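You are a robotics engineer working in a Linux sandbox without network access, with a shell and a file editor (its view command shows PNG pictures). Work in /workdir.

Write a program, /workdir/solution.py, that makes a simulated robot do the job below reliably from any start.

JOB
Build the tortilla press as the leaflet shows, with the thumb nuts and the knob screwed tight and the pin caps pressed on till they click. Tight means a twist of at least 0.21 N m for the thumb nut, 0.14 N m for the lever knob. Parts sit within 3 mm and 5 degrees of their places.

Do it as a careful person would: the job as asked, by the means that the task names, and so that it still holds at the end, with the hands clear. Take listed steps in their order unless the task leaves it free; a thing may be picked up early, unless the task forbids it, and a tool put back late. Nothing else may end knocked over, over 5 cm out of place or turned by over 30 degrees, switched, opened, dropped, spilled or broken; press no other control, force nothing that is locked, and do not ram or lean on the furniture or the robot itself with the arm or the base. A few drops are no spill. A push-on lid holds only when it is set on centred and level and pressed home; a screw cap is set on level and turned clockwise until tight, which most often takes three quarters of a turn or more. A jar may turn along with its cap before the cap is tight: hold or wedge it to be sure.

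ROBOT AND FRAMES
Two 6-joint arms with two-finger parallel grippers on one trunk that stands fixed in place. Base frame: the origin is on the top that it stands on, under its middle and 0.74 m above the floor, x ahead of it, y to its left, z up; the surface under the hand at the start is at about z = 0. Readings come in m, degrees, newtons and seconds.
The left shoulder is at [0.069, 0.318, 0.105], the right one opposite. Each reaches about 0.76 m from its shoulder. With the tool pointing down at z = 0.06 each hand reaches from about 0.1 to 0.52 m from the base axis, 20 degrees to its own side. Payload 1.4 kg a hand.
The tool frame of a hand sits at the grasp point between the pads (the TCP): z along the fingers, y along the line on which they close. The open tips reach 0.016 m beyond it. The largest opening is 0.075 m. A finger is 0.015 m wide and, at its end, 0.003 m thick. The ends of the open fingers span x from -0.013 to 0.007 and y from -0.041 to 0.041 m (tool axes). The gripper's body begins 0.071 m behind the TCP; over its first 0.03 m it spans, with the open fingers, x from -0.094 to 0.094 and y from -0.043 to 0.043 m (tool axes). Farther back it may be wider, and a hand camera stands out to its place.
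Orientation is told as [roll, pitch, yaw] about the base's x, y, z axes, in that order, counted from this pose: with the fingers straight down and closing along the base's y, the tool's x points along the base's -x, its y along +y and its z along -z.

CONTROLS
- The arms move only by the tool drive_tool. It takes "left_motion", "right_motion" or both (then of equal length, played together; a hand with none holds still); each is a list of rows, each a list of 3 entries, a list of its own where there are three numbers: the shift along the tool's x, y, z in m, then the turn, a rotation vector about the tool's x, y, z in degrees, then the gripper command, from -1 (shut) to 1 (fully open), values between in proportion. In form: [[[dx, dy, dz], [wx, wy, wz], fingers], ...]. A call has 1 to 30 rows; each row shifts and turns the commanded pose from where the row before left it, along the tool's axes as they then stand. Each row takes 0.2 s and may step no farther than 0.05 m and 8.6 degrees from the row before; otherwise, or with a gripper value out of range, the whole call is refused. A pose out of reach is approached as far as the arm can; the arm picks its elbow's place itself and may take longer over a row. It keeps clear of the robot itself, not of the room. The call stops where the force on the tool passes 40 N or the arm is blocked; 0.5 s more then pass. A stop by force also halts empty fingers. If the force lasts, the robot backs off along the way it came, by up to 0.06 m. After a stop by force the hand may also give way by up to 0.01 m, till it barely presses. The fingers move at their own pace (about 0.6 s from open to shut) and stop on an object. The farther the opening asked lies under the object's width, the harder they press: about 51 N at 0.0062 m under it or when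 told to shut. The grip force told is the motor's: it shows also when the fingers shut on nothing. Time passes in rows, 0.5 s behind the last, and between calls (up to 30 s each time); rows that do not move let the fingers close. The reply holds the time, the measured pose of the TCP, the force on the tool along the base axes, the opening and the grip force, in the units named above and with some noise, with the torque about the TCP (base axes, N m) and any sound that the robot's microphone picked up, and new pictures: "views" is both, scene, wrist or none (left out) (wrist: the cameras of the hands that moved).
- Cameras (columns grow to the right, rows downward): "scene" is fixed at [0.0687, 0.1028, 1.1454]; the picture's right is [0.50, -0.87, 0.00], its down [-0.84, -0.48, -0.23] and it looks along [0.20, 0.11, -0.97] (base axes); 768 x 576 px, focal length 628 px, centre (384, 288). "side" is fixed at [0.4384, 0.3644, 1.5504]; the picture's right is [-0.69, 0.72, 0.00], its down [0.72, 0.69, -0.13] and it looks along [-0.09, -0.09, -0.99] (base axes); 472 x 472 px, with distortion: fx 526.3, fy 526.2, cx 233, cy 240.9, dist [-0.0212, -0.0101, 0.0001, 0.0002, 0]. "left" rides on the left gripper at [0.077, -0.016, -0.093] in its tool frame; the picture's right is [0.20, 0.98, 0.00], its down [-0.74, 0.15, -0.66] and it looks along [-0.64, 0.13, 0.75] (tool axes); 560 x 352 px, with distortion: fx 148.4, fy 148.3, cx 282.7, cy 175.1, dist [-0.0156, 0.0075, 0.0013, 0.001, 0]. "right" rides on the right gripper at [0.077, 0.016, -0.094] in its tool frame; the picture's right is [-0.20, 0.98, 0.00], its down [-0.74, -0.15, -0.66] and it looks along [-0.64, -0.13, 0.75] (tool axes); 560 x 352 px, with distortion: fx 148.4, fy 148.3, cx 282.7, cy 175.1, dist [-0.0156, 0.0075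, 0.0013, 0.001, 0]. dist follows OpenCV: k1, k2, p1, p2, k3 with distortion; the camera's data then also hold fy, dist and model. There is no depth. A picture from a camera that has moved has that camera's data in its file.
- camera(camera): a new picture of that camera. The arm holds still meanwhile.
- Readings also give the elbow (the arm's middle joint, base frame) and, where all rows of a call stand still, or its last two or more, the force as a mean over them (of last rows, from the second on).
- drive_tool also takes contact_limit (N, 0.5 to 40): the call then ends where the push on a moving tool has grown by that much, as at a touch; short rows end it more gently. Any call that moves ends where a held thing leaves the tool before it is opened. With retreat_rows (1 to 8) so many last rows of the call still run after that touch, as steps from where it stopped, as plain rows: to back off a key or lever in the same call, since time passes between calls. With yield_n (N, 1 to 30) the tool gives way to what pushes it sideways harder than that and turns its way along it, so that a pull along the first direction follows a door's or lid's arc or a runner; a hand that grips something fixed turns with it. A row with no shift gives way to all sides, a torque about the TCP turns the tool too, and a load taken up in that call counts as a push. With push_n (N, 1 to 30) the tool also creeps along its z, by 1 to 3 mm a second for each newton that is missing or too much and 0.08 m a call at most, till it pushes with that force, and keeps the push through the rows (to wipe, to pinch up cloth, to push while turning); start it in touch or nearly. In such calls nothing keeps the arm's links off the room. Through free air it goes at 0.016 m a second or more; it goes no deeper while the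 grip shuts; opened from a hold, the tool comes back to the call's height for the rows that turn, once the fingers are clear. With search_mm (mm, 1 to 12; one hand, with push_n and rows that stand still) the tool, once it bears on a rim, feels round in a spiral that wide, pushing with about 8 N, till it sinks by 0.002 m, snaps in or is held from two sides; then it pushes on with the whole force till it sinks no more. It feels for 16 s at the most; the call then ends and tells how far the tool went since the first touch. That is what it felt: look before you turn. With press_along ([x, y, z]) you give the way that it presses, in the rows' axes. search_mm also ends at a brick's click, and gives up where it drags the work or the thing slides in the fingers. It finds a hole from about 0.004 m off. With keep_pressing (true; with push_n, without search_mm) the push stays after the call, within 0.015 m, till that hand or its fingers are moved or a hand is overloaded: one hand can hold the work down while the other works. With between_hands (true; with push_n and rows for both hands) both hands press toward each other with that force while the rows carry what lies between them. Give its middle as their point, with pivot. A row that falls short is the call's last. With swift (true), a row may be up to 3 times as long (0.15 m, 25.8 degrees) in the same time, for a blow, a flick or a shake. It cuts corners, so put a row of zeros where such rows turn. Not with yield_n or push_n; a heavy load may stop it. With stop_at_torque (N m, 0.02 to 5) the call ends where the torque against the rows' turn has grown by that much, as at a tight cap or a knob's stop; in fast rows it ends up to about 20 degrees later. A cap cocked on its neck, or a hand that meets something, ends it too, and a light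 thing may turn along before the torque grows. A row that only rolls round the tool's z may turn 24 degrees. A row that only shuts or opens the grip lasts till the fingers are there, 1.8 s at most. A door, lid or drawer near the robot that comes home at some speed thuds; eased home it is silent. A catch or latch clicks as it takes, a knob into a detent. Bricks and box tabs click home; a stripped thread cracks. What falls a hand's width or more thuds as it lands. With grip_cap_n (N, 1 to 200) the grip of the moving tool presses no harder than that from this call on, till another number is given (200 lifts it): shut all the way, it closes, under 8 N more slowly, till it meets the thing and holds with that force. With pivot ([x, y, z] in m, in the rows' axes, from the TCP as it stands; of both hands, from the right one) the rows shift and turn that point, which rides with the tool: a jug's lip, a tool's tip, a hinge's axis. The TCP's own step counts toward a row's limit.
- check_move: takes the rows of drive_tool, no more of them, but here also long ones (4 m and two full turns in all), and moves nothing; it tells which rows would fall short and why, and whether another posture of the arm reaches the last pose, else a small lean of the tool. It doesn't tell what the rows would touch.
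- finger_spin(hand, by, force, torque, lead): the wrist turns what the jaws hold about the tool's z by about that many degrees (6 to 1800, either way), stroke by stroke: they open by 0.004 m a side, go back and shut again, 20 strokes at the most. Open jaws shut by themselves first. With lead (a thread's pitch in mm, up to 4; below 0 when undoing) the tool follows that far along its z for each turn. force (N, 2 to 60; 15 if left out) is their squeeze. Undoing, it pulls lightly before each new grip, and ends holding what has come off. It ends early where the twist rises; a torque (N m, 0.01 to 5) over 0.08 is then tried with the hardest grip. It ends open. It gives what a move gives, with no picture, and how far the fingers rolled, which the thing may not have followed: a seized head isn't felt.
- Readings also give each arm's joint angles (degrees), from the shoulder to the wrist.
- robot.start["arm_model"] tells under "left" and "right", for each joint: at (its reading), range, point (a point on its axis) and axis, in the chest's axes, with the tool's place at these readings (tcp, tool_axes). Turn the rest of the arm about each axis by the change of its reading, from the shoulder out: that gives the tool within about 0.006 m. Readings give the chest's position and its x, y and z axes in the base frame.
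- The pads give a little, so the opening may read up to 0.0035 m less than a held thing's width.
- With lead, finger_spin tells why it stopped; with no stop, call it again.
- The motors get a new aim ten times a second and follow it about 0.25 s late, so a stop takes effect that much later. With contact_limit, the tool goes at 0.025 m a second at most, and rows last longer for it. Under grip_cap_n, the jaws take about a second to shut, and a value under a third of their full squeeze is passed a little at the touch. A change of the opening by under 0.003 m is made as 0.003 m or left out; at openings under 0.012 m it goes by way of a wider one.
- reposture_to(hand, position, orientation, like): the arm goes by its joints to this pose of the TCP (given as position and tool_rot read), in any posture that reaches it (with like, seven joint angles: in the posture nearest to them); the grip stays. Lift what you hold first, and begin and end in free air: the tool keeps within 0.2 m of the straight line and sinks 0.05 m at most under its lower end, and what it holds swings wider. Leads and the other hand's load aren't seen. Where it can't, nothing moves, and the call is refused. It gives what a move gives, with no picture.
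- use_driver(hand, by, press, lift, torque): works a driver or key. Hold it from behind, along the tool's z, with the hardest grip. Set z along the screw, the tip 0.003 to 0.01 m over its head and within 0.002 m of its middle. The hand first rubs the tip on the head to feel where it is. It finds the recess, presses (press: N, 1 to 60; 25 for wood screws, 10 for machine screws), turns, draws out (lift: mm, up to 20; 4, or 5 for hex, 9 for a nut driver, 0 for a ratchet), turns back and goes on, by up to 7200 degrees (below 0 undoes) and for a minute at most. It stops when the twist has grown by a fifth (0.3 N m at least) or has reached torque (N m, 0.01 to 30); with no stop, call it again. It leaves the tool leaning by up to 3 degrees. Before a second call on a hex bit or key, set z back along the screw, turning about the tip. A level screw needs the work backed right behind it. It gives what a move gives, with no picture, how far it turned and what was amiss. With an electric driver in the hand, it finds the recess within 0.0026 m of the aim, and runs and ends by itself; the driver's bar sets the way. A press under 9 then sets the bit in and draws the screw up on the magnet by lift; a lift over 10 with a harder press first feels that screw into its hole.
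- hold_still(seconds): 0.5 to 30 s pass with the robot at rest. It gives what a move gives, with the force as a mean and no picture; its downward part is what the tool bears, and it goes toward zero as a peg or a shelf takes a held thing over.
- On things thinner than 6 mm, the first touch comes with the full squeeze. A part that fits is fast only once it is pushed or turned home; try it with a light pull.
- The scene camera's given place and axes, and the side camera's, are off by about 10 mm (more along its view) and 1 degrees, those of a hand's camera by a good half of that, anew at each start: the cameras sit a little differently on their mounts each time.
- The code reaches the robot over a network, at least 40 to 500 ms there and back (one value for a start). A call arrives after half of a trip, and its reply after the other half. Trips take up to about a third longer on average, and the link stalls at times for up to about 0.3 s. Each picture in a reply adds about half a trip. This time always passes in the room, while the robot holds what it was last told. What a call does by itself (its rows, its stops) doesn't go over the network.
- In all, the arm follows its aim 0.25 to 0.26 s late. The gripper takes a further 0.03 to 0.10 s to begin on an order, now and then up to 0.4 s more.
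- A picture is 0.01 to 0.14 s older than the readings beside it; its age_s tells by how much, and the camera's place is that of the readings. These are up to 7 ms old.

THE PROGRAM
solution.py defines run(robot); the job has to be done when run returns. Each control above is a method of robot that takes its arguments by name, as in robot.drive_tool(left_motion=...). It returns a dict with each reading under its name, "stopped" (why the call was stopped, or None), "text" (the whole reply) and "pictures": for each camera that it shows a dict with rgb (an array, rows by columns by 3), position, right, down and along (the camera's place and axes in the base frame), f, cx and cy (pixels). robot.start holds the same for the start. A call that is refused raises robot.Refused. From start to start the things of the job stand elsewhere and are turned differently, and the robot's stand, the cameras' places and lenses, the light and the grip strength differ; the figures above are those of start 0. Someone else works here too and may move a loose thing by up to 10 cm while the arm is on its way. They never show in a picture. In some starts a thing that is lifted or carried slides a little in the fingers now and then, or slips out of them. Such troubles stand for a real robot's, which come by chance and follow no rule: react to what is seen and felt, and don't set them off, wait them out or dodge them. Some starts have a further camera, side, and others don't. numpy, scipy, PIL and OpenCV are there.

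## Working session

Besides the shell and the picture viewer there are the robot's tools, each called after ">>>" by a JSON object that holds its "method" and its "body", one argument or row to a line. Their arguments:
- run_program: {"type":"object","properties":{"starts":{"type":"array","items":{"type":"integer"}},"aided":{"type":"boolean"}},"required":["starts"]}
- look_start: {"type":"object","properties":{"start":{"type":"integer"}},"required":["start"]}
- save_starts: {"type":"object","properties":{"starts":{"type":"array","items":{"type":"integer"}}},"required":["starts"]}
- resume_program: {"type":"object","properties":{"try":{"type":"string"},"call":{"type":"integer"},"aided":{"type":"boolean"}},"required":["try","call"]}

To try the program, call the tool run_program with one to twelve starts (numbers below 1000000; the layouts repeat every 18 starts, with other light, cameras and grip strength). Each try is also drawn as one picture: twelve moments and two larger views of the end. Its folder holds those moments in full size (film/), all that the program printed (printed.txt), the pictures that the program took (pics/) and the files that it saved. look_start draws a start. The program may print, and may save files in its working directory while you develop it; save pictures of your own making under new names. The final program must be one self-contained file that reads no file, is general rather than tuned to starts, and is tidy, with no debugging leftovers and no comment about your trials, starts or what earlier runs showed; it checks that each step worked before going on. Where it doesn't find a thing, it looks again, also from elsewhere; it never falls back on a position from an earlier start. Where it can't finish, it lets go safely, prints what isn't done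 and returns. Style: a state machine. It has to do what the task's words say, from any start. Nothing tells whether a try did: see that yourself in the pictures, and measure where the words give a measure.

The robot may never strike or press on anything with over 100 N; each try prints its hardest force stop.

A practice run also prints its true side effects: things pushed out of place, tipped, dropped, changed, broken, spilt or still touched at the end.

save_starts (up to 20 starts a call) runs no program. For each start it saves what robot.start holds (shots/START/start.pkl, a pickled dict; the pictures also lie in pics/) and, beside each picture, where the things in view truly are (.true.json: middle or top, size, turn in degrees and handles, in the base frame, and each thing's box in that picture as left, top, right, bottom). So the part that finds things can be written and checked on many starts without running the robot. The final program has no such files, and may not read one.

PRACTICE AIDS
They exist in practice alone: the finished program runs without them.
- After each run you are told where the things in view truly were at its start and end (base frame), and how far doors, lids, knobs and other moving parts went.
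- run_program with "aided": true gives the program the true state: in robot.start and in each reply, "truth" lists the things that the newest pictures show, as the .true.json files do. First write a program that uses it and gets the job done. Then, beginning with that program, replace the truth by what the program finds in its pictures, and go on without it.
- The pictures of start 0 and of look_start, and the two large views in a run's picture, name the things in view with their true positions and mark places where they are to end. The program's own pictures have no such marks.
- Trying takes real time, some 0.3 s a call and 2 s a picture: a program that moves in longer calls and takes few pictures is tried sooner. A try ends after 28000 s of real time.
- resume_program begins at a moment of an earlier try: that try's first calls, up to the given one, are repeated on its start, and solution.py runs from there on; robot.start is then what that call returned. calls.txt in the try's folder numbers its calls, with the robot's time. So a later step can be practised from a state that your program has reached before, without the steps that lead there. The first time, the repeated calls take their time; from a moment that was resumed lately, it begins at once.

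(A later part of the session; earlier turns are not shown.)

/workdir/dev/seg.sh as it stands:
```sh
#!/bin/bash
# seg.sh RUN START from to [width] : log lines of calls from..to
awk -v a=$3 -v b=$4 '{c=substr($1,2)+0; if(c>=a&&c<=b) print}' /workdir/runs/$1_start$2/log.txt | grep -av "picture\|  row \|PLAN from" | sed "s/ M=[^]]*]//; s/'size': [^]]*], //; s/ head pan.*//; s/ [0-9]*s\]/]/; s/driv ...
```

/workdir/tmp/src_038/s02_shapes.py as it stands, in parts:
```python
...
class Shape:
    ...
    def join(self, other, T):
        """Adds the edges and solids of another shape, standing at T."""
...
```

```bash
cd /workdir; cat dev/score.py | head -30; python dev/score.py 039_start{63,64,65,66,69,71,59} 2>&1 | cut -c1-250; for s in 63 65 70 59 62; do echo == $s; grep -a "TROUBLE" runs/039_start$s/log.txt | cut -c1-100; done; grep -ah "STROKE\|SCREWED" runs/039_start*/log.txt | awk '{print $3,$4,$5}' | sed 's/SCREWED.*/SCREWED/' | sort | uniq -c
```

```text
import pickle,glob,sys,numpy as np,re
IDEAL={'hinge bracket':[(118,0)],'lever bracket':[(-118,0)],'pressing plate':[(21,0)],'wear pad':[(-10,0)],'press lever':[(-8,0)],'lever knob':[(98.5,0)],'pivot pin':[(118,.7),(-118,.7)],'pin cap':[(118,-27.7),(-118,-27.7)]}
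def rel(truth):
    d={}
    for t in truth: d.setdefault(t['name'],[]).append(t)
    if not all(k in d for k in('press base','hinge bracket','lever bracket')): return None
    b=np.array(d['press base'][0]['centre'][:2]); ax=np.subtract(d['hinge bracket'][0]['centre'],d['lever bracket'][0]['centre'])[:2]; ax/=np.linalg.norm(ax); R=np.array([ax,[-ax[1],ax[0]]]); o=[]
    for k,P in IDEAL.items():
        for t in d.get(k,[]):
            e=min(((R@(t['centre'][:2]-b))*1000-p for p in P),key=np.linalg.norm)
            if np.linalg.norm(e)<15: o.append(f"{k.split()[-1] if 'bracket' not in k else k[:5]}{e[0]:+.0f}{e[1]:+.0f}")
    return ' '.join(o)
if __name__=='__main__':
  for run in sys.argv[1:]:
    for d in sorted(glob.glob(f'/workdir/runs/{run}*')):
        log=open(d+'/log.txt',errors='ignore').read(); vs=sorted(glob.glob(d+'/view*.pkl')); print(d)
        for c,n in re.findall(r'\[(\d+) \d+s\] STATE tick_off (plate|hinge cap|wear pad|lever cap|knob)',log):
            f=[v for v in vs if int(v[-8:-4])<=int(c)][-1]; print('  ',n,rel(pickle.load(open(f,'rb'))['truth'] or []))
/workdir/runs/039_start63
   plate hinge+1-1 lever+1-1 plate-1+0
   hinge cap hinge+1-1 lever+1-1 plate+0+0 pin+1+2 cap+1-1
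   wear pad hinge+1-1 lever+1-1 plate+0+0 pad+1+0 pin+1+2 cap+1-1
   lever cap hinge+1-1 lever+1-1 plate-0-1 pad+1+0 lever-0-1 pin+1+2 pin+1+0 cap+1-1 cap+1-2
   knob hinge+1-1 lever+1-1 plate-0-1 pad+0+0 lever+1-1 knob+2-0 pin+0+2 pin+1+1 cap+1-1 cap+1-1
/workdir/runs/039_start64
   plate hinge+0-0 lever-0-0 plate+0-0
   hinge cap hinge+0-0 lever-0-0 plate+0-0 pin+0+1 cap+1-1
   wear pad hinge+0-0 lever-0-0 plate+0-0 pad-0-0 pin+0+1 cap+1-1
   lever cap hinge+0-0 lever-0-0 plate+0-0 pad-0-0 lever-0-1 pin+1+1 pin+0+1 cap+1-2 cap+1-1
   knob hinge+0-0 lever-0-0 plate+0-0 pad+1-1 lever-0-1 knob-0+0 pin-0+1 pin+0+1 cap+0-1 cap+1-1
/workdir/runs/039_start65
   plate hinge+0-1 lever-1-1 plate-1-1
   hinge cap hinge+0-1 lever-1-1 plate+0-1 pin-0+1 cap+0-3
   wear pad hinge+0-1 lever-1-1 plate+0-1 pad+1-1 pin-0+1 cap+0-3
   lever cap hinge+0-0 lever-1-0 plate+0-1 pad+1-1 lever-1-0 pin-0+1 pin-2+0 cap-1-2 cap-2-2
   knob hinge+0-0 lever-1-0 plate+0-1 pad+1-1 lever-3+1 knob-3+2 pin-0+1 pin-2+2 cap-1-2 cap-2-1
/workdir/runs/039_start66
   plate hinge+0-0 lever-0-0 plate+0-2
   hinge cap hinge+0-0 lever-0-0 plate+0-1 pin+0-0 cap+1-3
   wear pad hinge+0-0 lever-0-0 plate+0-1 pad-1+0 pin+0+1 cap+1-3
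   lever cap hinge+0-0 lever-0-0 plate+0-1 pad-1+0 lever-1-1 pin-0+1 pin+0-0 cap+1-3 cap-0-3
   knob hinge+0-0 lever-0-0 plate+0-1 pad-1+0 lever-1-0 knob-1-1 pin-1+1 pin+0-0 cap+1-3 cap-0-3
/workdir/runs/039_start69
   plate hinge+0+0 lever-1+0 plate+1+0
   hinge cap hinge+0+0 lever-1+0 plate+1+0 pin+0+2 cap+0-1
   wear pad hinge+0+0 lever-1+0 plate+1+0 pad+1+0 pin+0+2 cap+0-1
   lever cap hinge+0+0 lever-1+0 plate+1+0 pad+1+0 lever-0-1 pin+0+2 pin+0+1 cap+0-1 cap+0-2
   knob hinge+0+0 lever-1+0 plate+1+0 pad+1+0 lever-1+0 knob-1+0 pin+0+2 pin-1+1 cap+0-1 cap-1-1
/workdir/runs/039_start71
   plate hinge+1+0 lever-0+0 plate+1+0
   hinge cap hinge+1+0 lever-0+0 plate+1+0 pin+1+1 cap-0-1
   wear pad hinge+1+0 lever-0+0 plate+1+0 pad+1-1 pin+1+1 cap-0-1
   lever cap hinge+1+0 lever-0+0 plate+1-1 pad+1-0 lever+0-0 pin+1+1 pin-0+1 cap-1-2 cap-0-1
   knob hinge+1+0 lever-0+0 plate+1-1 pad+1-0 lever+0-0 knob-0+1 pin+1+1 pin+1+2 cap+0-1 cap-0-1
/workdir/runs/039_start59
   plate hinge+0+0 lever-0+0 plate+0-0
   hinge cap hinge+0+0 lever-0+0 plate+0-0 pin-0+2 cap+0-1
   wear pad hinge+0+0 lever-0+0 plate+0-0 pad+0-0 pin-0+2 cap+0-1
   lever cap hinge+0+0 lever-0+0 plate+0-0 pad+0-0 lever-1+1 pin-0+2 pin-1+3 cap+0-1 cap-1+0
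   knob hinge+0+0 lever-0+0 plate+0-0 pad-0+1 lever-1+1 knob-1+1 pin-0+2 pin-0+3 cap+0-2 cap+0-1
== 63
[881 2362s] TROUBLE the left hand cannot reach there
[916 2456s] TROUBLE the left hand met something
== 65
[713 1968s] TROUBLE the lever does not go into its place
== 70
[519 1397s] TROUBLE the left hand cannot reach there
[579 1539s] TROUBLE the left hand cannot reach there
[842 2136s] TROUBLE the fingers closed to 0.0000 m on the cap
[916 2296s] TROUBLE the fingers closed to 0.0000 m on the cap
[1036 2569s] TROUBLE no grip takes the cap to its place
== 59
[68 155s] TROUBLE no free way for the left arm
[304 810s] TROUBLE the hand met something round the nut
== 62
[45 116s] TROUBLE the left arm did not get through: stopped in row 5 (left hand): the force on the t
[357 1059s] TROUBLE the nut slipped out of the fingers
[453 1316s] TROUBLE the fingers closed to 0.0139 m on the nut
[576 1634s] TROUBLE no nut is to be found
[698 1959s] TROUBLE no nut is to be found
     42 SCREWED
    675 STROKE False False
     42 STROKE False True
     43 STROKE True True
```

```bash
cd /workdir; grep -a "STATE\|TROUBLE\|MOVE \|SHORT\|SITS\|CHECKP" runs/039_start70/log.txt | awk '{c=substr($1,2)+0; if(c>=470) print}' | cut -c1-150 | head -70
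```

```text
[470 1274s] CHECKPOINT tick_off done=6
[470 1274s] STATE choose plate
[471 1274s] MOVE left 1.05  [554.08 355.32  31.46] way [0. 0. 1.] grip [  7.   0.  37.   0. 168.  -0.] 1.3s
[471 1274s] STATE fetch plate
[486 1313s] STATE fit plate
[517 1397s] SHORT 14.5
[519 1397s] TROUBLE the left hand cannot reach there
[519 1397s] STATE recover plate
[522 1400s] STATE set_down plate
[533 1429s] CHECKPOINT set_down done=6
[533 1429s] STATE choose plate
[534 1429s] MOVE left 4.13  [517.89 326.08  31.47] way [0. 0. 1.] grip [  7.  -0.  37.   0. 168.  -0.] 2.0s
[534 1429s] STATE fetch plate
[543 1446s] STATE fit plate
[577 1539s] SHORT 14.5
[579 1539s] TROUBLE the left hand cannot reach there
[579 1539s] STATE recover plate
[582 1542s] STATE set_down plate
[592 1568s] CHECKPOINT set_down done=6
[592 1568s] STATE choose plate
[593 1568s] MOVE left 2.43 relay [465.69 312.44  31.47] way [0. 0. 1.] grip [   8.    0.   37.   -0. -174.   -0.] 2.1s
[593 1568s] STATE fetch plate
[604 1592s] STATE set_down plate
[613 1614s] CHECKPOINT set_down done=6
[613 1614s] STATE choose plate
[614 1614s] MOVE right 0.13  [211.76 184.84  31.49] way [0. 0. 1.] grip [  7.   0.  37.   0. 168.  -0.] 1.2s
[614 1614s] STATE fetch plate
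[626 1646s] STATE fit plate
[650 1710s] SHORT 1.3
[652 1710s] SITS insert True 1.5 [ 0.01  0.6   0.88  0.26 -0.2   0.12]
[656 1715s] SITS check_seat True 1.0 [-0.32  0.5   0.28 -0.13 -0.19  0.05]
[656 1715s] STATE tick_off plate
[657 1718s] CHECKPOINT tick_off done=7
[657 1718s] STATE choose hinge pin
[658 1718s] MOVE left 1.23  [404.57 158.5   11.12] way [0. 0. 1.] grip [ -0.  17.   8. 107. 107. -35.] 1.3s
[658 1718s] STATE fetch hinge pin
[669 1744s] STATE fit hinge pin
[711 1855s] SHORT 49.4
[739 1919s] SHORT -0.3
[741 1919s] SITS insert True 3.5 [-0.21  1.29  1.32 -2.08 -0.17 -0.14]
[745 1925s] SITS check_seat True 2.4 [-0.53  1.34 -0.33 -2.5  -0.12  0.6 ]
[745 1925s] STATE tick_off hinge pin
[746 1928s] CHECKPOINT tick_off done=8
[746 1928s] STATE choose hinge cap
[747 1928s] MOVE right 3.49  [ 384.67 -204.26   11.17] way [0. 0. 1.] grip [   0.   -8.    8. -107. -107.  -35.] 1.2s
[747 1928s] STATE fetch hinge cap
[758 1956s] STATE fit hinge cap
[786 2024s] SHORT 1.9
[788 2024s] SITS insert False 6.0 [ 0.64 -0.37  6.05 -0.55  0.43 -0.78]
[809 2073s] SHORT 1.2
[811 2073s] SITS insert True 4.7 [ 2.52 -3.5  -1.56 -0.32  0.46 -0.73]
[825 2098s] SITS check_seat True 5.9 [ 4.95 -3.04 -0.7  -0.45 -0.34 -0.49]
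[826 2101s] CHECKPOINT fit done=8
[826 2101s] STATE press hinge cap
[842 2136s] TROUBLE the fingers closed to 0.0000 m on the cap
[842 2136s] STATE recover hinge cap
[846 2143s] STATE choose hinge cap
[847 2143s] MOVE right 4.22  [ 330.83 -239.69   11.12] way [0. 0. 1.] grip [   0.   -8.    8. -107. -107.  -35.] 1.4s
[847 2143s] STATE fetch hinge cap
[857 2166s] STATE fit hinge cap
[882 2226s] SHORT -0.1
[884 2226s] SITS insert True 3.6 [ 2.61 -0.16  2.49 -0.05 -0.18 -0.25]
[898 2250s] SITS check_seat True 2.6 [ 0.83  0.75  2.23  0.4   0.04 -0.11]
[899 2254s] CHECKPOINT fit done=8
[899 2254s] STATE press hinge cap
[916 2296s] TROUBLE the fingers closed to 0.0000 m on the cap
[916 2296s] STATE recover hinge cap
[920 2303s] STATE choose hinge cap
[1036 2569s] TROUBLE no grip takes the cap to its place
[1037 2572s] CHECKPOINT abort
```

View /workdir/runs/039_start70/film.png

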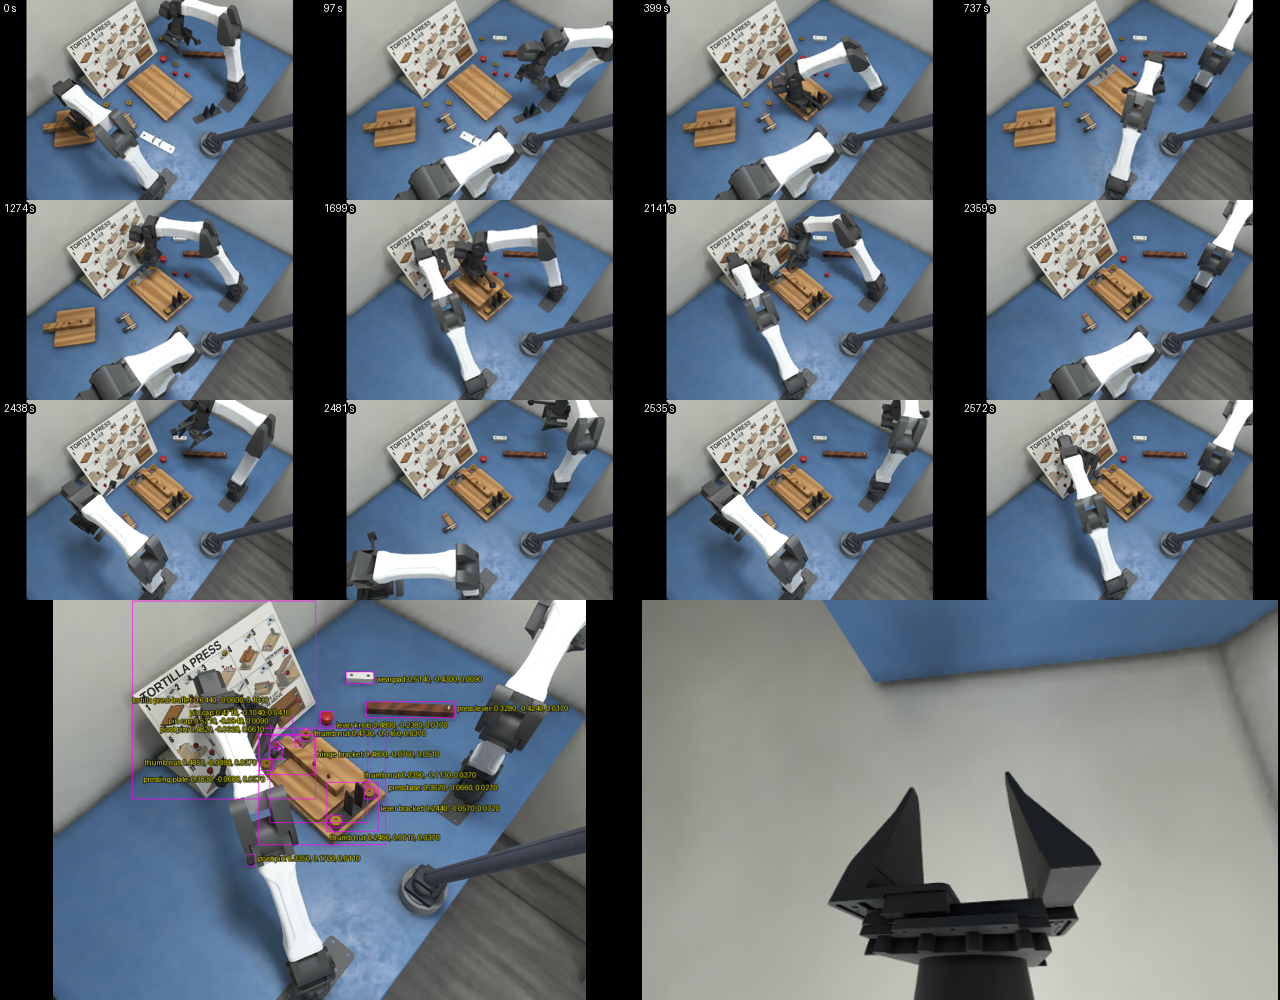

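```bash
cd /workdir; bash dev/seg.sh 039 70 756 826 175 | sed 's/dq=[^]]*] //; s/ sd \[.*//' | grep -av "see base\|see plate"
```

```text
[756] r n=2 p=[386.95 -212.72 19.8 ] lag=[0.1 -0.07 0.34] F=[-0.7, 0.5, -0.3] w=21.2/52.8 {grip_cap_n: 200} 
[757] r n=6 p=[386.81 -212.62 52.38] lag=[-0.02 0.21 -2.43] F=[-1.8, 0.8, -1.9] w=21.2/52.9 
[758] see cap OK 0.49/65 0.49/67 0.48/69 d [-0. -0.9 -0.1 0.1 0. -0. ]
[758] STATE fit hinge cap
[759] l n=27 p=[503.28 -1.04 83.42] lag=[-0.76 -0.34 1.66] F=[6.8, -1.2, 1.1] w=34.9/0.0 
[760] see pin OK 0.52/49 d [-0.1 0. -0.1 -0.1 1.3 0.1]
[761] l n=14 p=[500.98 -9.7 79.73] lag=[-0.64 -1.25 1.37] F=[0.2, -0.5, -0.1] w=34.9/0.1 
[762] see pin OK 0.51/42 d [0.4 0.9 -0.2 -0.1 0.1 -0. ]
[763] l n=4 p=[496.68 -28.61 67.48] lag=[-0.34 1.03 0.44] F=[-5.2, 1.1, 0.0] w=34.9/0.3 
[764] l n=14 p=[495.7 -32.01 63.41] lag=[-0.64 0.26 -2.31] F=[0.4, -1.2, -1.2] w=34.9/0.1 
[765] l n=14 p=[496.01 -31.72 63.49] lag=[-0.14 0.76 -2.21] F=[0.8, -0.5, -0.2] w=34.9/0.0 
[766] l n=14 p=[497.11 -33.53 69.29] lag=[0.76 -1.24 3.69] F=[4.5, -0.9, 0.7] w=34.9/0.1 
[767] l n=2 p=[497.01 -33.26 69.11] lag=[0.65 0.75 0.54] F=[-0.7, -0.5, 1.4] w=22.0/52.9 {grip_cap_n: 200} 
[768] r n=8 p=[488.55 -130.8 73.01] lag=[-0.61 -1.2 2.41] F=[-2.0, -0.6, 0.1] w=21.2/53.0 
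[769] see hinge OK 0.37/141 d [0.1 0.2 -0.1 -0. -0. 0. ]
[769] see pin OK 0.41/49 d [-0.1 0.1 0.1 0.1 0.2 0.1]
[769] see cap NO - - - d [0. 0. -0. 0. 0. 0.]
[770] see hinge OK 0.48/177 d [0.2 0.3 0.2 -0. -0. 0. ]
[770] see pin OK 0.39/55 d [0. -0.5 -0.1 0.1 -0.3 0.1]
[770] see cap OK 0.40/67 0.41/67 0.40/67 d [-0. -0.1 0. 0. 0. -0.1]
[771] r n=14 p=[489.89 -130.16 69.99] lag=[0.4 -0.73 -0.56] F=[0.5, 0.2, -0.1] w=21.2/52.9 
[772] r n=14 p=[489.68 -128.95 71.38] lag=[0.2 0.47 0.84] F=[0.1, 0.7, -0.2] w=21.2/52.7 
[773] r n=14 p=[489.16 -129.04 69.68] lag=[-0.1 -0.13 -0.86] F=[1.6, 0.0, -0.6] w=21.2/53.5 
[774] see hinge OK 0.38/139 d [0. 0.1 -0. -0. -0. -0. ]
[774] see pin OK 0.45/45 d [-0. 0. 0. 0. 0.1 0. ]
[774] see cap NO - - - d [0. 0. -0. 0. 0. 0.]
[775] see hinge OK 0.48/196 d [0.2 0. 0.1 -0. -0. -0. ]
[775] see pin OK 0.39/57 d [-0. 0. 0. 0. -0.2 -0. ]
[775] see cap OK 0.38/67 0.39/67 0.41/64 d [-0. -0. 0. -0. 0.1 -0.1]
[776] r n=14 p=[490.41 -128.7 72.87] lag=[0.67 1.2 2.36] F=[4.9, -1.0, -0.2] w=21.2/52.8 
[777] r n=14 p=[488.07 -128.84 68.5 ] lag=[-1.03 -0.5 -2.05] F=[-0.1, 0.1, -0.4] w=21.2/53.0 
[778] r n=14 p=[489.91 -129. 71.23] lag=[0.67 -0.4 0.65] F=[-0.3, 0.2, 0.2] w=21.2/53.6 
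[779] see hinge OK 0.39/140 d [0. 0. -0. 0. -0. 0.]
[779] see pin OK 0.45/44 d [-0. 0. 0. 0. 0.1 0. ]
[779] see cap NO - - - d [0. 0. 0. 0. 0. 0.]
[780] see hinge OK 0.52/201 d [0.1 0.1 0. -0. -0. -0. ]
[780] see pin OK 0.39/56 d [-0. 0. 0. -0. -0.1 -0. ]
[780] see cap OK 0.40/67 0.41/67 0.41/69 d [-0. -0. 0. 0.1 0.1 -0. ]
[781] r n=14 p=[489.33 -129.74 70.07] lag=[-0.33 -0.09 -0.41] F=[1.4, 0.1, 0.2] w=21.2/53.3 
[782] see hinge OK 0.39/139 d [-0. 0. -0. 0. -0. -0.]
[782] see pin OK 0.46/44 d [0. 0. 0. 0. 0. 0.]
[782] see cap NO - - - d [0. 0. 0. 0. 0. 0.]
[783] see hinge OK 0.49/203 d [0.2 0. 0.1 0. -0. -0. ]
[783] see pin OK 0.37/56 d [-0. 0. 0. 0. -0.1 -0. ]
[783] see cap OK 0.38/67 0.39/67 0.39/66 d [-0. -0. 0. -0. 0.1 -0.1]
[783] WORK 21.9 [-0.24 -21.88 -0.49 -0.03 0.16 -0.15]
[784] r n=10 p=[490.81 -118.88 71.14] lag=[-0.13 -0.25 0.7 ] F=[-1.0, -1.0, -1.0] w=21.2/53.2 
[784] WORK 11.1 [0.13 -11.06 0.77 0.03 0.09 -0.09]
[785] r n=10 p=[491.15 -109.85 70.66] lag=[-0.31 -2.93 0.22] F=[-1.0, -0.5, 0.8] w=21.2/53.4 
[785] WORK 2.1 [-0.19 -2.08 0.17 -0.28 0.19 -0.04]
[786] r n=10 p=[491.27 -109.66 70.7 ] lag=[-0.32 -3.76 0.24] F=[-1.2, -1.2, 0.6] w=21.2/52.9 
[786] WORK 1.9 [-0.08 -1.91 0.2 -0.47 0.15 -0.16]
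[786] SHORT 1.9
[787] see cap NO - - - d [0. 0. 0. 0. 0. 0.]
[788] see cap MOVED 0.35/67 0.42/57 0.45/71 d [0.7 1.5 5.7 -0.1 0.2 -0.6]
[788] SITS insert False 6.0 [0.64 -0.37 6.05 -0.55 0.43 -0.78]
[789] r n=6 p=[487.52 -126.9 66.18] lag=[0.89 1.98 1.14] F=[1.2, 1.2, 0.3] w=21.2/53.3 
[790] see hinge OK 0.38/140 d [0.1 0.2 -0. -0. -0. 0. ]
[790] see pin OK 0.43/45 d [0. 0.1 0. 0. 0.1 -0. ]
[790] see cap NO - - - d [0. 0. 0. 0. 0. 0.]
[791] see hinge OK 0.49/198 d [0.2 0. 0.1 -0. -0. -0. ]
[791] see pin OK 0.39/55 d [0. 0.1 0. 0. -0.2 0. ]
[791] see cap MOVED 0.28/76 0.39/72 0.39/72 d [0. -1.9 -0.5 0.1 -0. -0.2]
[792] r n=14 p=[487.76 -128.39 66.81] lag=[0.31 0.65 1.27] F=[5.3, -0.4, 0.0] w=21.2/52.6 
[793] r n=14 p=[487.14 -129.02 65.02] lag=[-0.29 0.05 -0.53] F=[1.4, -0.5, 0.0] w=21.2/52.7 
[794] see hinge OK 0.38/140 d [0. 0.1 -0. 0. -0. 0. ]
[794] see pin OK 0.46/45 d [0. 0. -0. 0. 0.1 -0. ]
[794] see cap NO - - - d [0. 0. -0. 0. 0. 0.]
[795] see hinge OK 0.51/213 d [0.1 0.1 0.1 -0. -0. -0. ]
[795] see pin OK 0.42/56 d [-0. 0.1 0. 0. -0.1 0. ]
[795] see cap OK 0.39/73 0.40/71 0.40/69 d [-0.1 0. -0.3 0.1 0.1 -0.1]
[796] r n=14 p=[488.08 -130.39 66.03] lag=[-0.17 0.14 0.11] F=[-0.3, -0.4, -0.4] w=21.2/53.0 
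[797] r n=14 p=[488.19 -129.72 64.6 ] lag=[0.13 0.34 -1.29] F=[0.5, -0.2, -0.4] w=21.2/52.5 
[798] r n=14 p=[487.75 -129.64 66.01] lag=[-0.27 0.34 0.11] F=[0.4, 0.2, 0.7] w=21.2/53.2 
[799] see hinge OK 0.37/142 d [0. 0.1 -0. 0. -0. 0. ]
[799] see pin OK 0.45/45 d [0. 0. -0. 0. 0.1 -0. ]
[799] see cap NO - - - d [0. 0. 0. 0. 0. 0.]
[800] see hinge OK 0.52/212 d [0.2 -0.1 0.1 0. -0. -0. ]
[800] see pin OK 0.42/55 d [0. 0. -0. 0. -0. 0.]
[800] see cap OK 0.39/73 0.40/71 0.41/67 d [-0.1 0. -0.3 0.1 0.1 -0.1]
[801] r n=14 p=[487.8 -128.69 66.08] lag=[-0.11 0.54 -0.06] F=[0.1, 0.8, -1.8] w=21.2/52.9 
[802] see hinge OK 0.38/139 d [0. 0.1 -0. 0. -0. 0. ]
[802] see pin OK 0.42/46 d [0. 0. 0. 0. 0.1 -0. ]
[802] see cap NO - - - d [0. 0. 0. 0. 0. 0.]
[803] see hinge OK 0.50/213 d [0.1 -0. 0.1 -0. -0. -0. ]
[803] see pin OK 0.42/56 d [0. -0. -0. 0. -0.1 0. ]
[803] see cap OK 0.40/72 0.40/72 0.41/67 d [-0.1 0. -0.2 0.1 0.1 -0.1]
[803] WORK 21.0 [-0.11 -21.01 -0.33 0.24 0.24 -0.13]
[804] r n=10 p=[489.05 -120.42 64.84] lag=[-0.14 -3.42 -1.59] F=[-4.7, 0.0, 0.1] w=21.2/53.6 
[804] WORK 12.9 [0.71 -12.85 -1.5 -0.86 0.39 -0.21]
[805] r n=10 p=[490.51 -118.19 64.96] lag=[0.62 -9.49 -1.58] F=[1.2, -2.4, 0.4] w=21.2/52.7 
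[805] WORK 10.6 [2.02 -10.55 -1.12 -1.37 0.25 -1.11]
[806] r n=10 p=[490.7 -115.59 65.03] lag=[0.79 -14.44 -4.44] F=[0.4, -5.0, 0.4] w=21.2/53.0 
[806] WORK 7.9 [1.91 -7.94 -1.05 -1.34 0.38 -0.77]
[807] r n=10 p=[490.72 -113.48 64.73] lag=[0.98 -18.09 -7.76] F=[-0.8, -4.2, 0.8] w=21.2/52.9 
[807] WORK 5.8 [1.86 -5.82 -1.35 -1.1 0.34 -0.93]
[808] r n=10 p=[491. -111.15 64.79] lag=[1.59 -20.94 -10.73] F=[1.5, -5.8, 0.3] w=21.2/52.9 
[808] WORK 3.4 [1.87 -3.45 -1.23 -0.81 0.26 -0.53]
[809] r n=10 p=[491.06 -108.9 64.93] lag=[2.07 -23.82 -13.64] F=[1.6, -6.3, 0.1] w=21.2/53.7 
[809] WORK 1.2 [1.67 -1.15 -1.05 -0.23 0.31 -0.34]
[809] SHORT 1.2
[810] see cap NO - - - d [0. 0. -0. 0. 0. 0.]
[811] see cap OK 0.38/72 0.40/72 0.38/74 d [-0.1 0. -0.6 -0. 0.1 -0. ]
[811] SITS insert True 4.7 [2.52 -3.5 -1.56 -0.32 0.46 -0.73]
[812] l n=6 p=[498.19 -23.62 69.63] lag=[8.19 17.25 -8.55] F=[1.1, 4.1, 0.3] w=21.8/53.0 r n=6 p=[491.89 -111.42 64.8 ] lag=[0.79 -17.6 -1
[813] l n=6 p=[498.41 -24.24 69.95] lag=[17.05 32.59 -17.53] F=[2.9, 8.2, 0.2] w=21.8/53.0 r n=6 p=[491.54 -109.89 65.26] lag=[2.06 -32.98 
[814] l n=6 p=[497.87 -24.75 70.31] lag=[22.61 41.85 -22.85] F=[-1.0, 12.1, -0.6] w=21.8/52.5 r n=6 p=[490.76 -108.41 65.46] lag=[2.92 -41.
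[815] l n=6 p=[498.2 -25.53 70.46] lag=[27.12 47.27 -26.5 ] F=[1.0, 14.0, 0.0] w=21.8/53.3 r n=6 p=[490.72 -108.06 65.75] lag=[3.89 -47.66
[816] l n=6 p=[498.05 -26.31 70.72] lag=[31.48 52.73 -30.06] F=[1.8, 14.9, -0.1] w=21.8/52.5 r n=6 p=[490.51 -107.56 65.91] lag=[4.9 -53.38
[817] l n=6 p=[498.28 -27.13 70.8 ] lag=[36.39 58.05 -33.84] F=[-0.6, 16.9, -0.6] w=21.8/53.2 r n=6 p=[490.48 -106.8 65.9 ] lag=[6.24 -58.7
[818] l n=6 p=[498.12 -27.65 71.04] lag=[41.04 63.5 -37.44] F=[2.8, 18.6, 0.0] w=21.8/52.3 r n=6 p=[490.04 -105.93 66.28] lag=[7.31 -63.95 
[819] l n=10 p=[497.98 -22. 68.62] lag=[0.3 2.1 -0.3] F=[1.2, -0.8, 0.8] w=21.8/52.7 r n=10 p=[491.97 -110.55 64.15] lag=[1.1 -1.7 -0.7] 
[820] l n=4 p=[498.33 -21.27 68.22] lag=[0.4 0.8 -0.4] F=[0.6, -0.2, 0.0] w=29.7/0.1 
[821] l n=6 p=[504. 7.92 83.56] lag=[-0.84 -0.42 -0.35] F=[-5.5, 0.5, -0.6] w=29.7/0.1 
[822] r n=4 p=[493.05 -111.06 66.53] lag=[1.1 -0.7 2.3] F=[0.1, -0.9, 0.1] w=29.2/0.0 
[823] r n=6 p=[498.65 -129.7 97.4 ] lag=[0.13 1.45 3.11] F=[-3.0, 1.5, -1.5] w=29.2/0.1 
[824] see cap NO - d [0. 0. 0. 0. 0. 0.]
[825] see cap OK 0.28/75 d [1.9 -1. 1.3 0.1 -1. -0.1]
[825] SITS check_seat True 5.9 [4.95 -3.04 -0.7 -0.45 -0.34 -0.49]
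[826] hold_still {seconds: 0.5} 
[826] CHECKPOINT fit done=8
[826] STATE press hinge cap
```

```bash
cd /workdir; cat > dev/tr.py <<'E'
# tr.py RUN_startS from to name... : truth of named things in the base's (press) frame at each view
import pickle,glob,sys,numpy as np
d,a,b=sys.argv[1],int(sys.argv[2]),int(sys.argv[3]); last=None; B=None
for f in sorted(glob.glob(f'/workdir/runs/{d}/view*.pkl')):
    c=int(f[-8:-4])
    if c>b: break
    if c<a-40: continue
    v=pickle.load(open(f,'rb')); T=v['truth'] or []
    B=next((t for t in T if t['name']=='press base'),B)
    if c<a or B is None: continue
    y=np.radians((B['turn']+90+90)%180-90 if 'turn' in B else 0); R=np.array([[np.cos(y),np.sin(y),0],[-np.sin(y),np.cos(y),0],[0,0,1]]); o=[]
    for t in T:
        if any(n in t['name'] for n in sys.argv[4:]):
            p=R@(np.array(t['centre'])-[*B['centre'][:2],0])*1000
            if abs(p[1])<110 and abs(p[0])<200: o.append(f"{t['name'].split()[-1]}({p[0]:.1f},{p[1]:.1f},{p[2]:.1f})")
    s=' '.join(o)
    if s!=last: print(c,v['camera'],s)
    last=s
E
python - <<'E'
import pickle
v=pickle.load(open('/workdir/runs/039_start70/view0787.pkl','rb'))
print([t for t in v['truth'] if t['name'] in('press base','pivot pin')])
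E
```

```text
[{'name': 'press base', 'centre': [0.362, -0.067, 0.021], 'size': [0.19, 0.29, 0.041], 'yaw': -95.0, 'tilt': 0, 'foot_top_z': [0.0, 0.041]}, {'name': 'pivot pin', 'centre': [0.335, 0.17, 0.011], 'size': [0.022, 0.022, 0.07], 'yaw': 16.0, 'tilt': 90, 'foot_top_z': [0.0, 0.022]}, {'name': 'pivot pin', 'centre': [0.48, -0.073, 0.062], 'size': [0.022, 0.022, 0.07], 'yaw': -12.0, 'tilt': 88, 'foot_top_z': [0.047, 0.077]}]
```

```bash
cd /workdir; bash dev/seg.sh 039 70 504 519 215 | sed 's/ sd \[.*//' | grep -av "see base"; echo; bash dev/seg.sh 039 70 688 712 200 | sed 's/ sd \[.*//; s/dq=[^]]*] //' | grep -av "see base" | tail -42 | grep -av " n=10"
```

```text
[504] see plate OK 0.53/597 0.56/595 0.56/594 d [0. 0. -0. -0. -0.1 -0. ]
[505] l n=14 p=[386.98 -68.97 103.97] lag=[6.53 -6.05 4.88] dq=[-0.02 2.07 -0.2 -2.25 0.12 0.17] F=[0.9, -0.8, -3.5] w=27.7/53.1 
[506] l n=14 p=[382.09 -63.02 98. ] lag=[-0.37 0.23 -2.21] dq=[-0.04 2.03 0.56 -2.28 0.11 -0.09] F=[0.5, -0.1, -5.7] w=27.7/52.9 
[507] l n=14 p=[383.27 -63.91 102.66] lag=[1.02 -1.28 2.84] dq=[-0.07 1.6 0.66 -2.68 0.14 0.08] F=[-2.7, 2.4, -5.9] w=27.7/52.8 
[507] WORK 40.3 [0.92 -1.03 39.4 -0.39 -0.44 -0.15]
[508] l n=10 p=[378.62 -57.09 94.22] lag=[-4.53 6.66 1.91] dq=[-0.07 1.17 0.94 -1.09 0.42 -0.03] F=[6.0, -7.5, -0.6] w=27.7/52.5 
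[508] WORK 31.2 [-5.04 6.26 31.11 1.07 0.72 0.15]
[509] l n=10 p=[378.56 -56.4 91.31] lag=[-4.47 7.1 8.16] dq=[-0.18 0.71 0.35 -0.5 0.78 0.04] F=[1.8, -3.7, 0.5] w=27.7/53.0 
[509] WORK 28.1 [-4.79 6.91 28.12 1.01 0.13 0.04]
[510] l n=10 p=[376.71 -56.82 93.9 ] lag=[-6.58 6.62 -4.46] dq=[-0.17 2.09 0.65 -0.75 0.2 -0.06] F=[-0.2, 0.6, -5.9] w=27.7/52.9 
[510] WORK 31.2 [-7.49 5.53 30.92 1.6 1.54 -0.04]
[511] l n=10 p=[377.9 -55.26 90.48] lag=[-5.74 6.99 7.22] dq=[-0.31 1.11 -0.21 0.04 0.85 -0.12] F=[4.5, -5.0, 1.1] w=27.7/53.0 
[511] WORK 27.4 [-5.68 6.96 27.32 1.28 0.35 0.12]
[512] l n=10 p=[378.59 -61. 93.87] lag=[-4.63 3.85 -4.03] dq=[-0.2 1.39 1.98 -2.28 0.19 -0.05] F=[6.7, -8.0, -2.2] w=27.7/53.1 
[512] WORK 31.0 [-4.86 3.52 30.8 0.97 0.92 -0.01]
[513] l n=10 p=[377.33 -56.79 88.44] lag=[-5.42 8.46 5.35] dq=[-0.15 0.6 1.17 -0.79 0.73 0.14] F=[-1.3, 2.8, -3.9] w=27.7/53.1 
[513] WORK 25.4 [-6.18 7.81 25.3 1.28 0.46 -0.09]
[514] l n=10 p=[377.26 -56.79 82.44] lag=[-4.8 6.66 10.58] dq=[-0.25 0.82 -0.39 -0.02 0.81 -0.13] F=[-0.8, -0.7, -1.3] w=27.7/52.6 
[514] WORK 19.5 [-6.38 8.01 19.34 1.66 0.66 0.12]
[515] l n=10 p=[376.66 -57.48 79.03] lag=[-3.43 4.12 19.08] dq=[-0.16 -0.15 -0.49 -0.36 0.4 -0.14] F=[6.5, -7.0, 3.8] w=27.7/52.5 
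[515] WORK 16.0 [-6.9 6.97 15.92 1.18 0.64 0.07]
[516] l n=10 p=[375.52 -57.27 77.5 ] lag=[-3.7 1.6 26.74] dq=[-0.35 -1.18 -0.33 -0.7 0.3 0.02] F=[-2.2, 2.0, 2.4] w=27.7/52.8 
[516] WORK 14.5 [-7.98 7.06 14.38 1.09 0.54 -0.2 ]
[517] l n=10 p=[375.42 -57.7 77.53] lag=[-1.65 -0.75 34.12] dq=[-0.27 -1.98 -0.52 -1.05 0.11 -0.02] F=[5.6, -5.9, 8.0] w=27.7/52.9 
[517] WORK 14.5 [-7.97 6.44 14.38 0.81 0.43 -0.2 ]
[517] SHORT 14.5
[518] see plate MOVED 0.05/296 0.48/354 0.48/355 d [6.2 0.2 0. -0.2 -9.1 0.1]
[519] see plate OK 0.55/578 0.55/583 0.55/579 d [-0.7 0. -1.5 0. -0.2 -0.2]
[519] TROUBLE the left hand cannot reach there
[519] STATE recover plate

[692] WORK 51.3 [0.79 51.27 2.09 -0.83 -0.54 -0.19]
[693] WORK 48.7 [2.81 48.67 2.14 1.14 -0.06 0.84]
[694] WORK 53.1 [0.29 53.08 -0.76 -0.17 -0.13 -0.16]
[695] WORK 48.9 [0.32 48.85 -0.55 1.03 0.13 0.48]
[696] WORK 51.8 [0.47 51.75 3.26 -0.69 -0.45 -0.06]
[697] WORK 49.0 [1.71 49.02 2.37 1.22 -0.06 0.81]
[698] WORK 52.4 [2.72 52.39 1.14 -0.47 -0.84 0.01]
[699] WORK 48.9 [1.75 48.85 1.44 1.2 0.03 0.67]
[700] WORK 54.4 [-2.39 54.4 0.2 0.11 0.23 0.02]
[701] WORK 48.9 [-0.27 48.91 -0.16 1.04 0.33 0.51]
[702] WORK 51.7 [2.21 51.69 4.65 -0.73 -0.81 -0.11]
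[703] WORK 48.8 [2.86 48.82 4.13 1.22 -0.34 0.81]
[704] WORK 53.5 [-1.52 53.51 -0.43 0.06 0.32 -0.21]
[705] WORK 48.9 [0.43 48.86 -2.03 1.29 0.21 0.57]
[706] WORK 52.8 [-0.38 52.83 1.91 -0.24 -0.29 -0.28]
[707] WORK 48.7 [1.56 48.71 1.46 1.29 -0.14 0.71]
[708] WORK 51.9 [3.65 51.87 3.28 -0.55 -1.1 -0.17]
[709] WORK 48.3 [2.63 48.33 3.83 1.18 -0.07 0.92]
[710] WORK 54.6 [-0.58 54.62 0.13 0.34 0.03 0.12]
[711] WORK 49.4 [-0.06 49.35 -1.81 1.19 0.41 0.64]
[711] SHORT 49.4
[712] see pin OK 0.22/23 0.29/23 0.27/22 d [-0.8 -0.7 0.1 -0. 0. -0.3]
```

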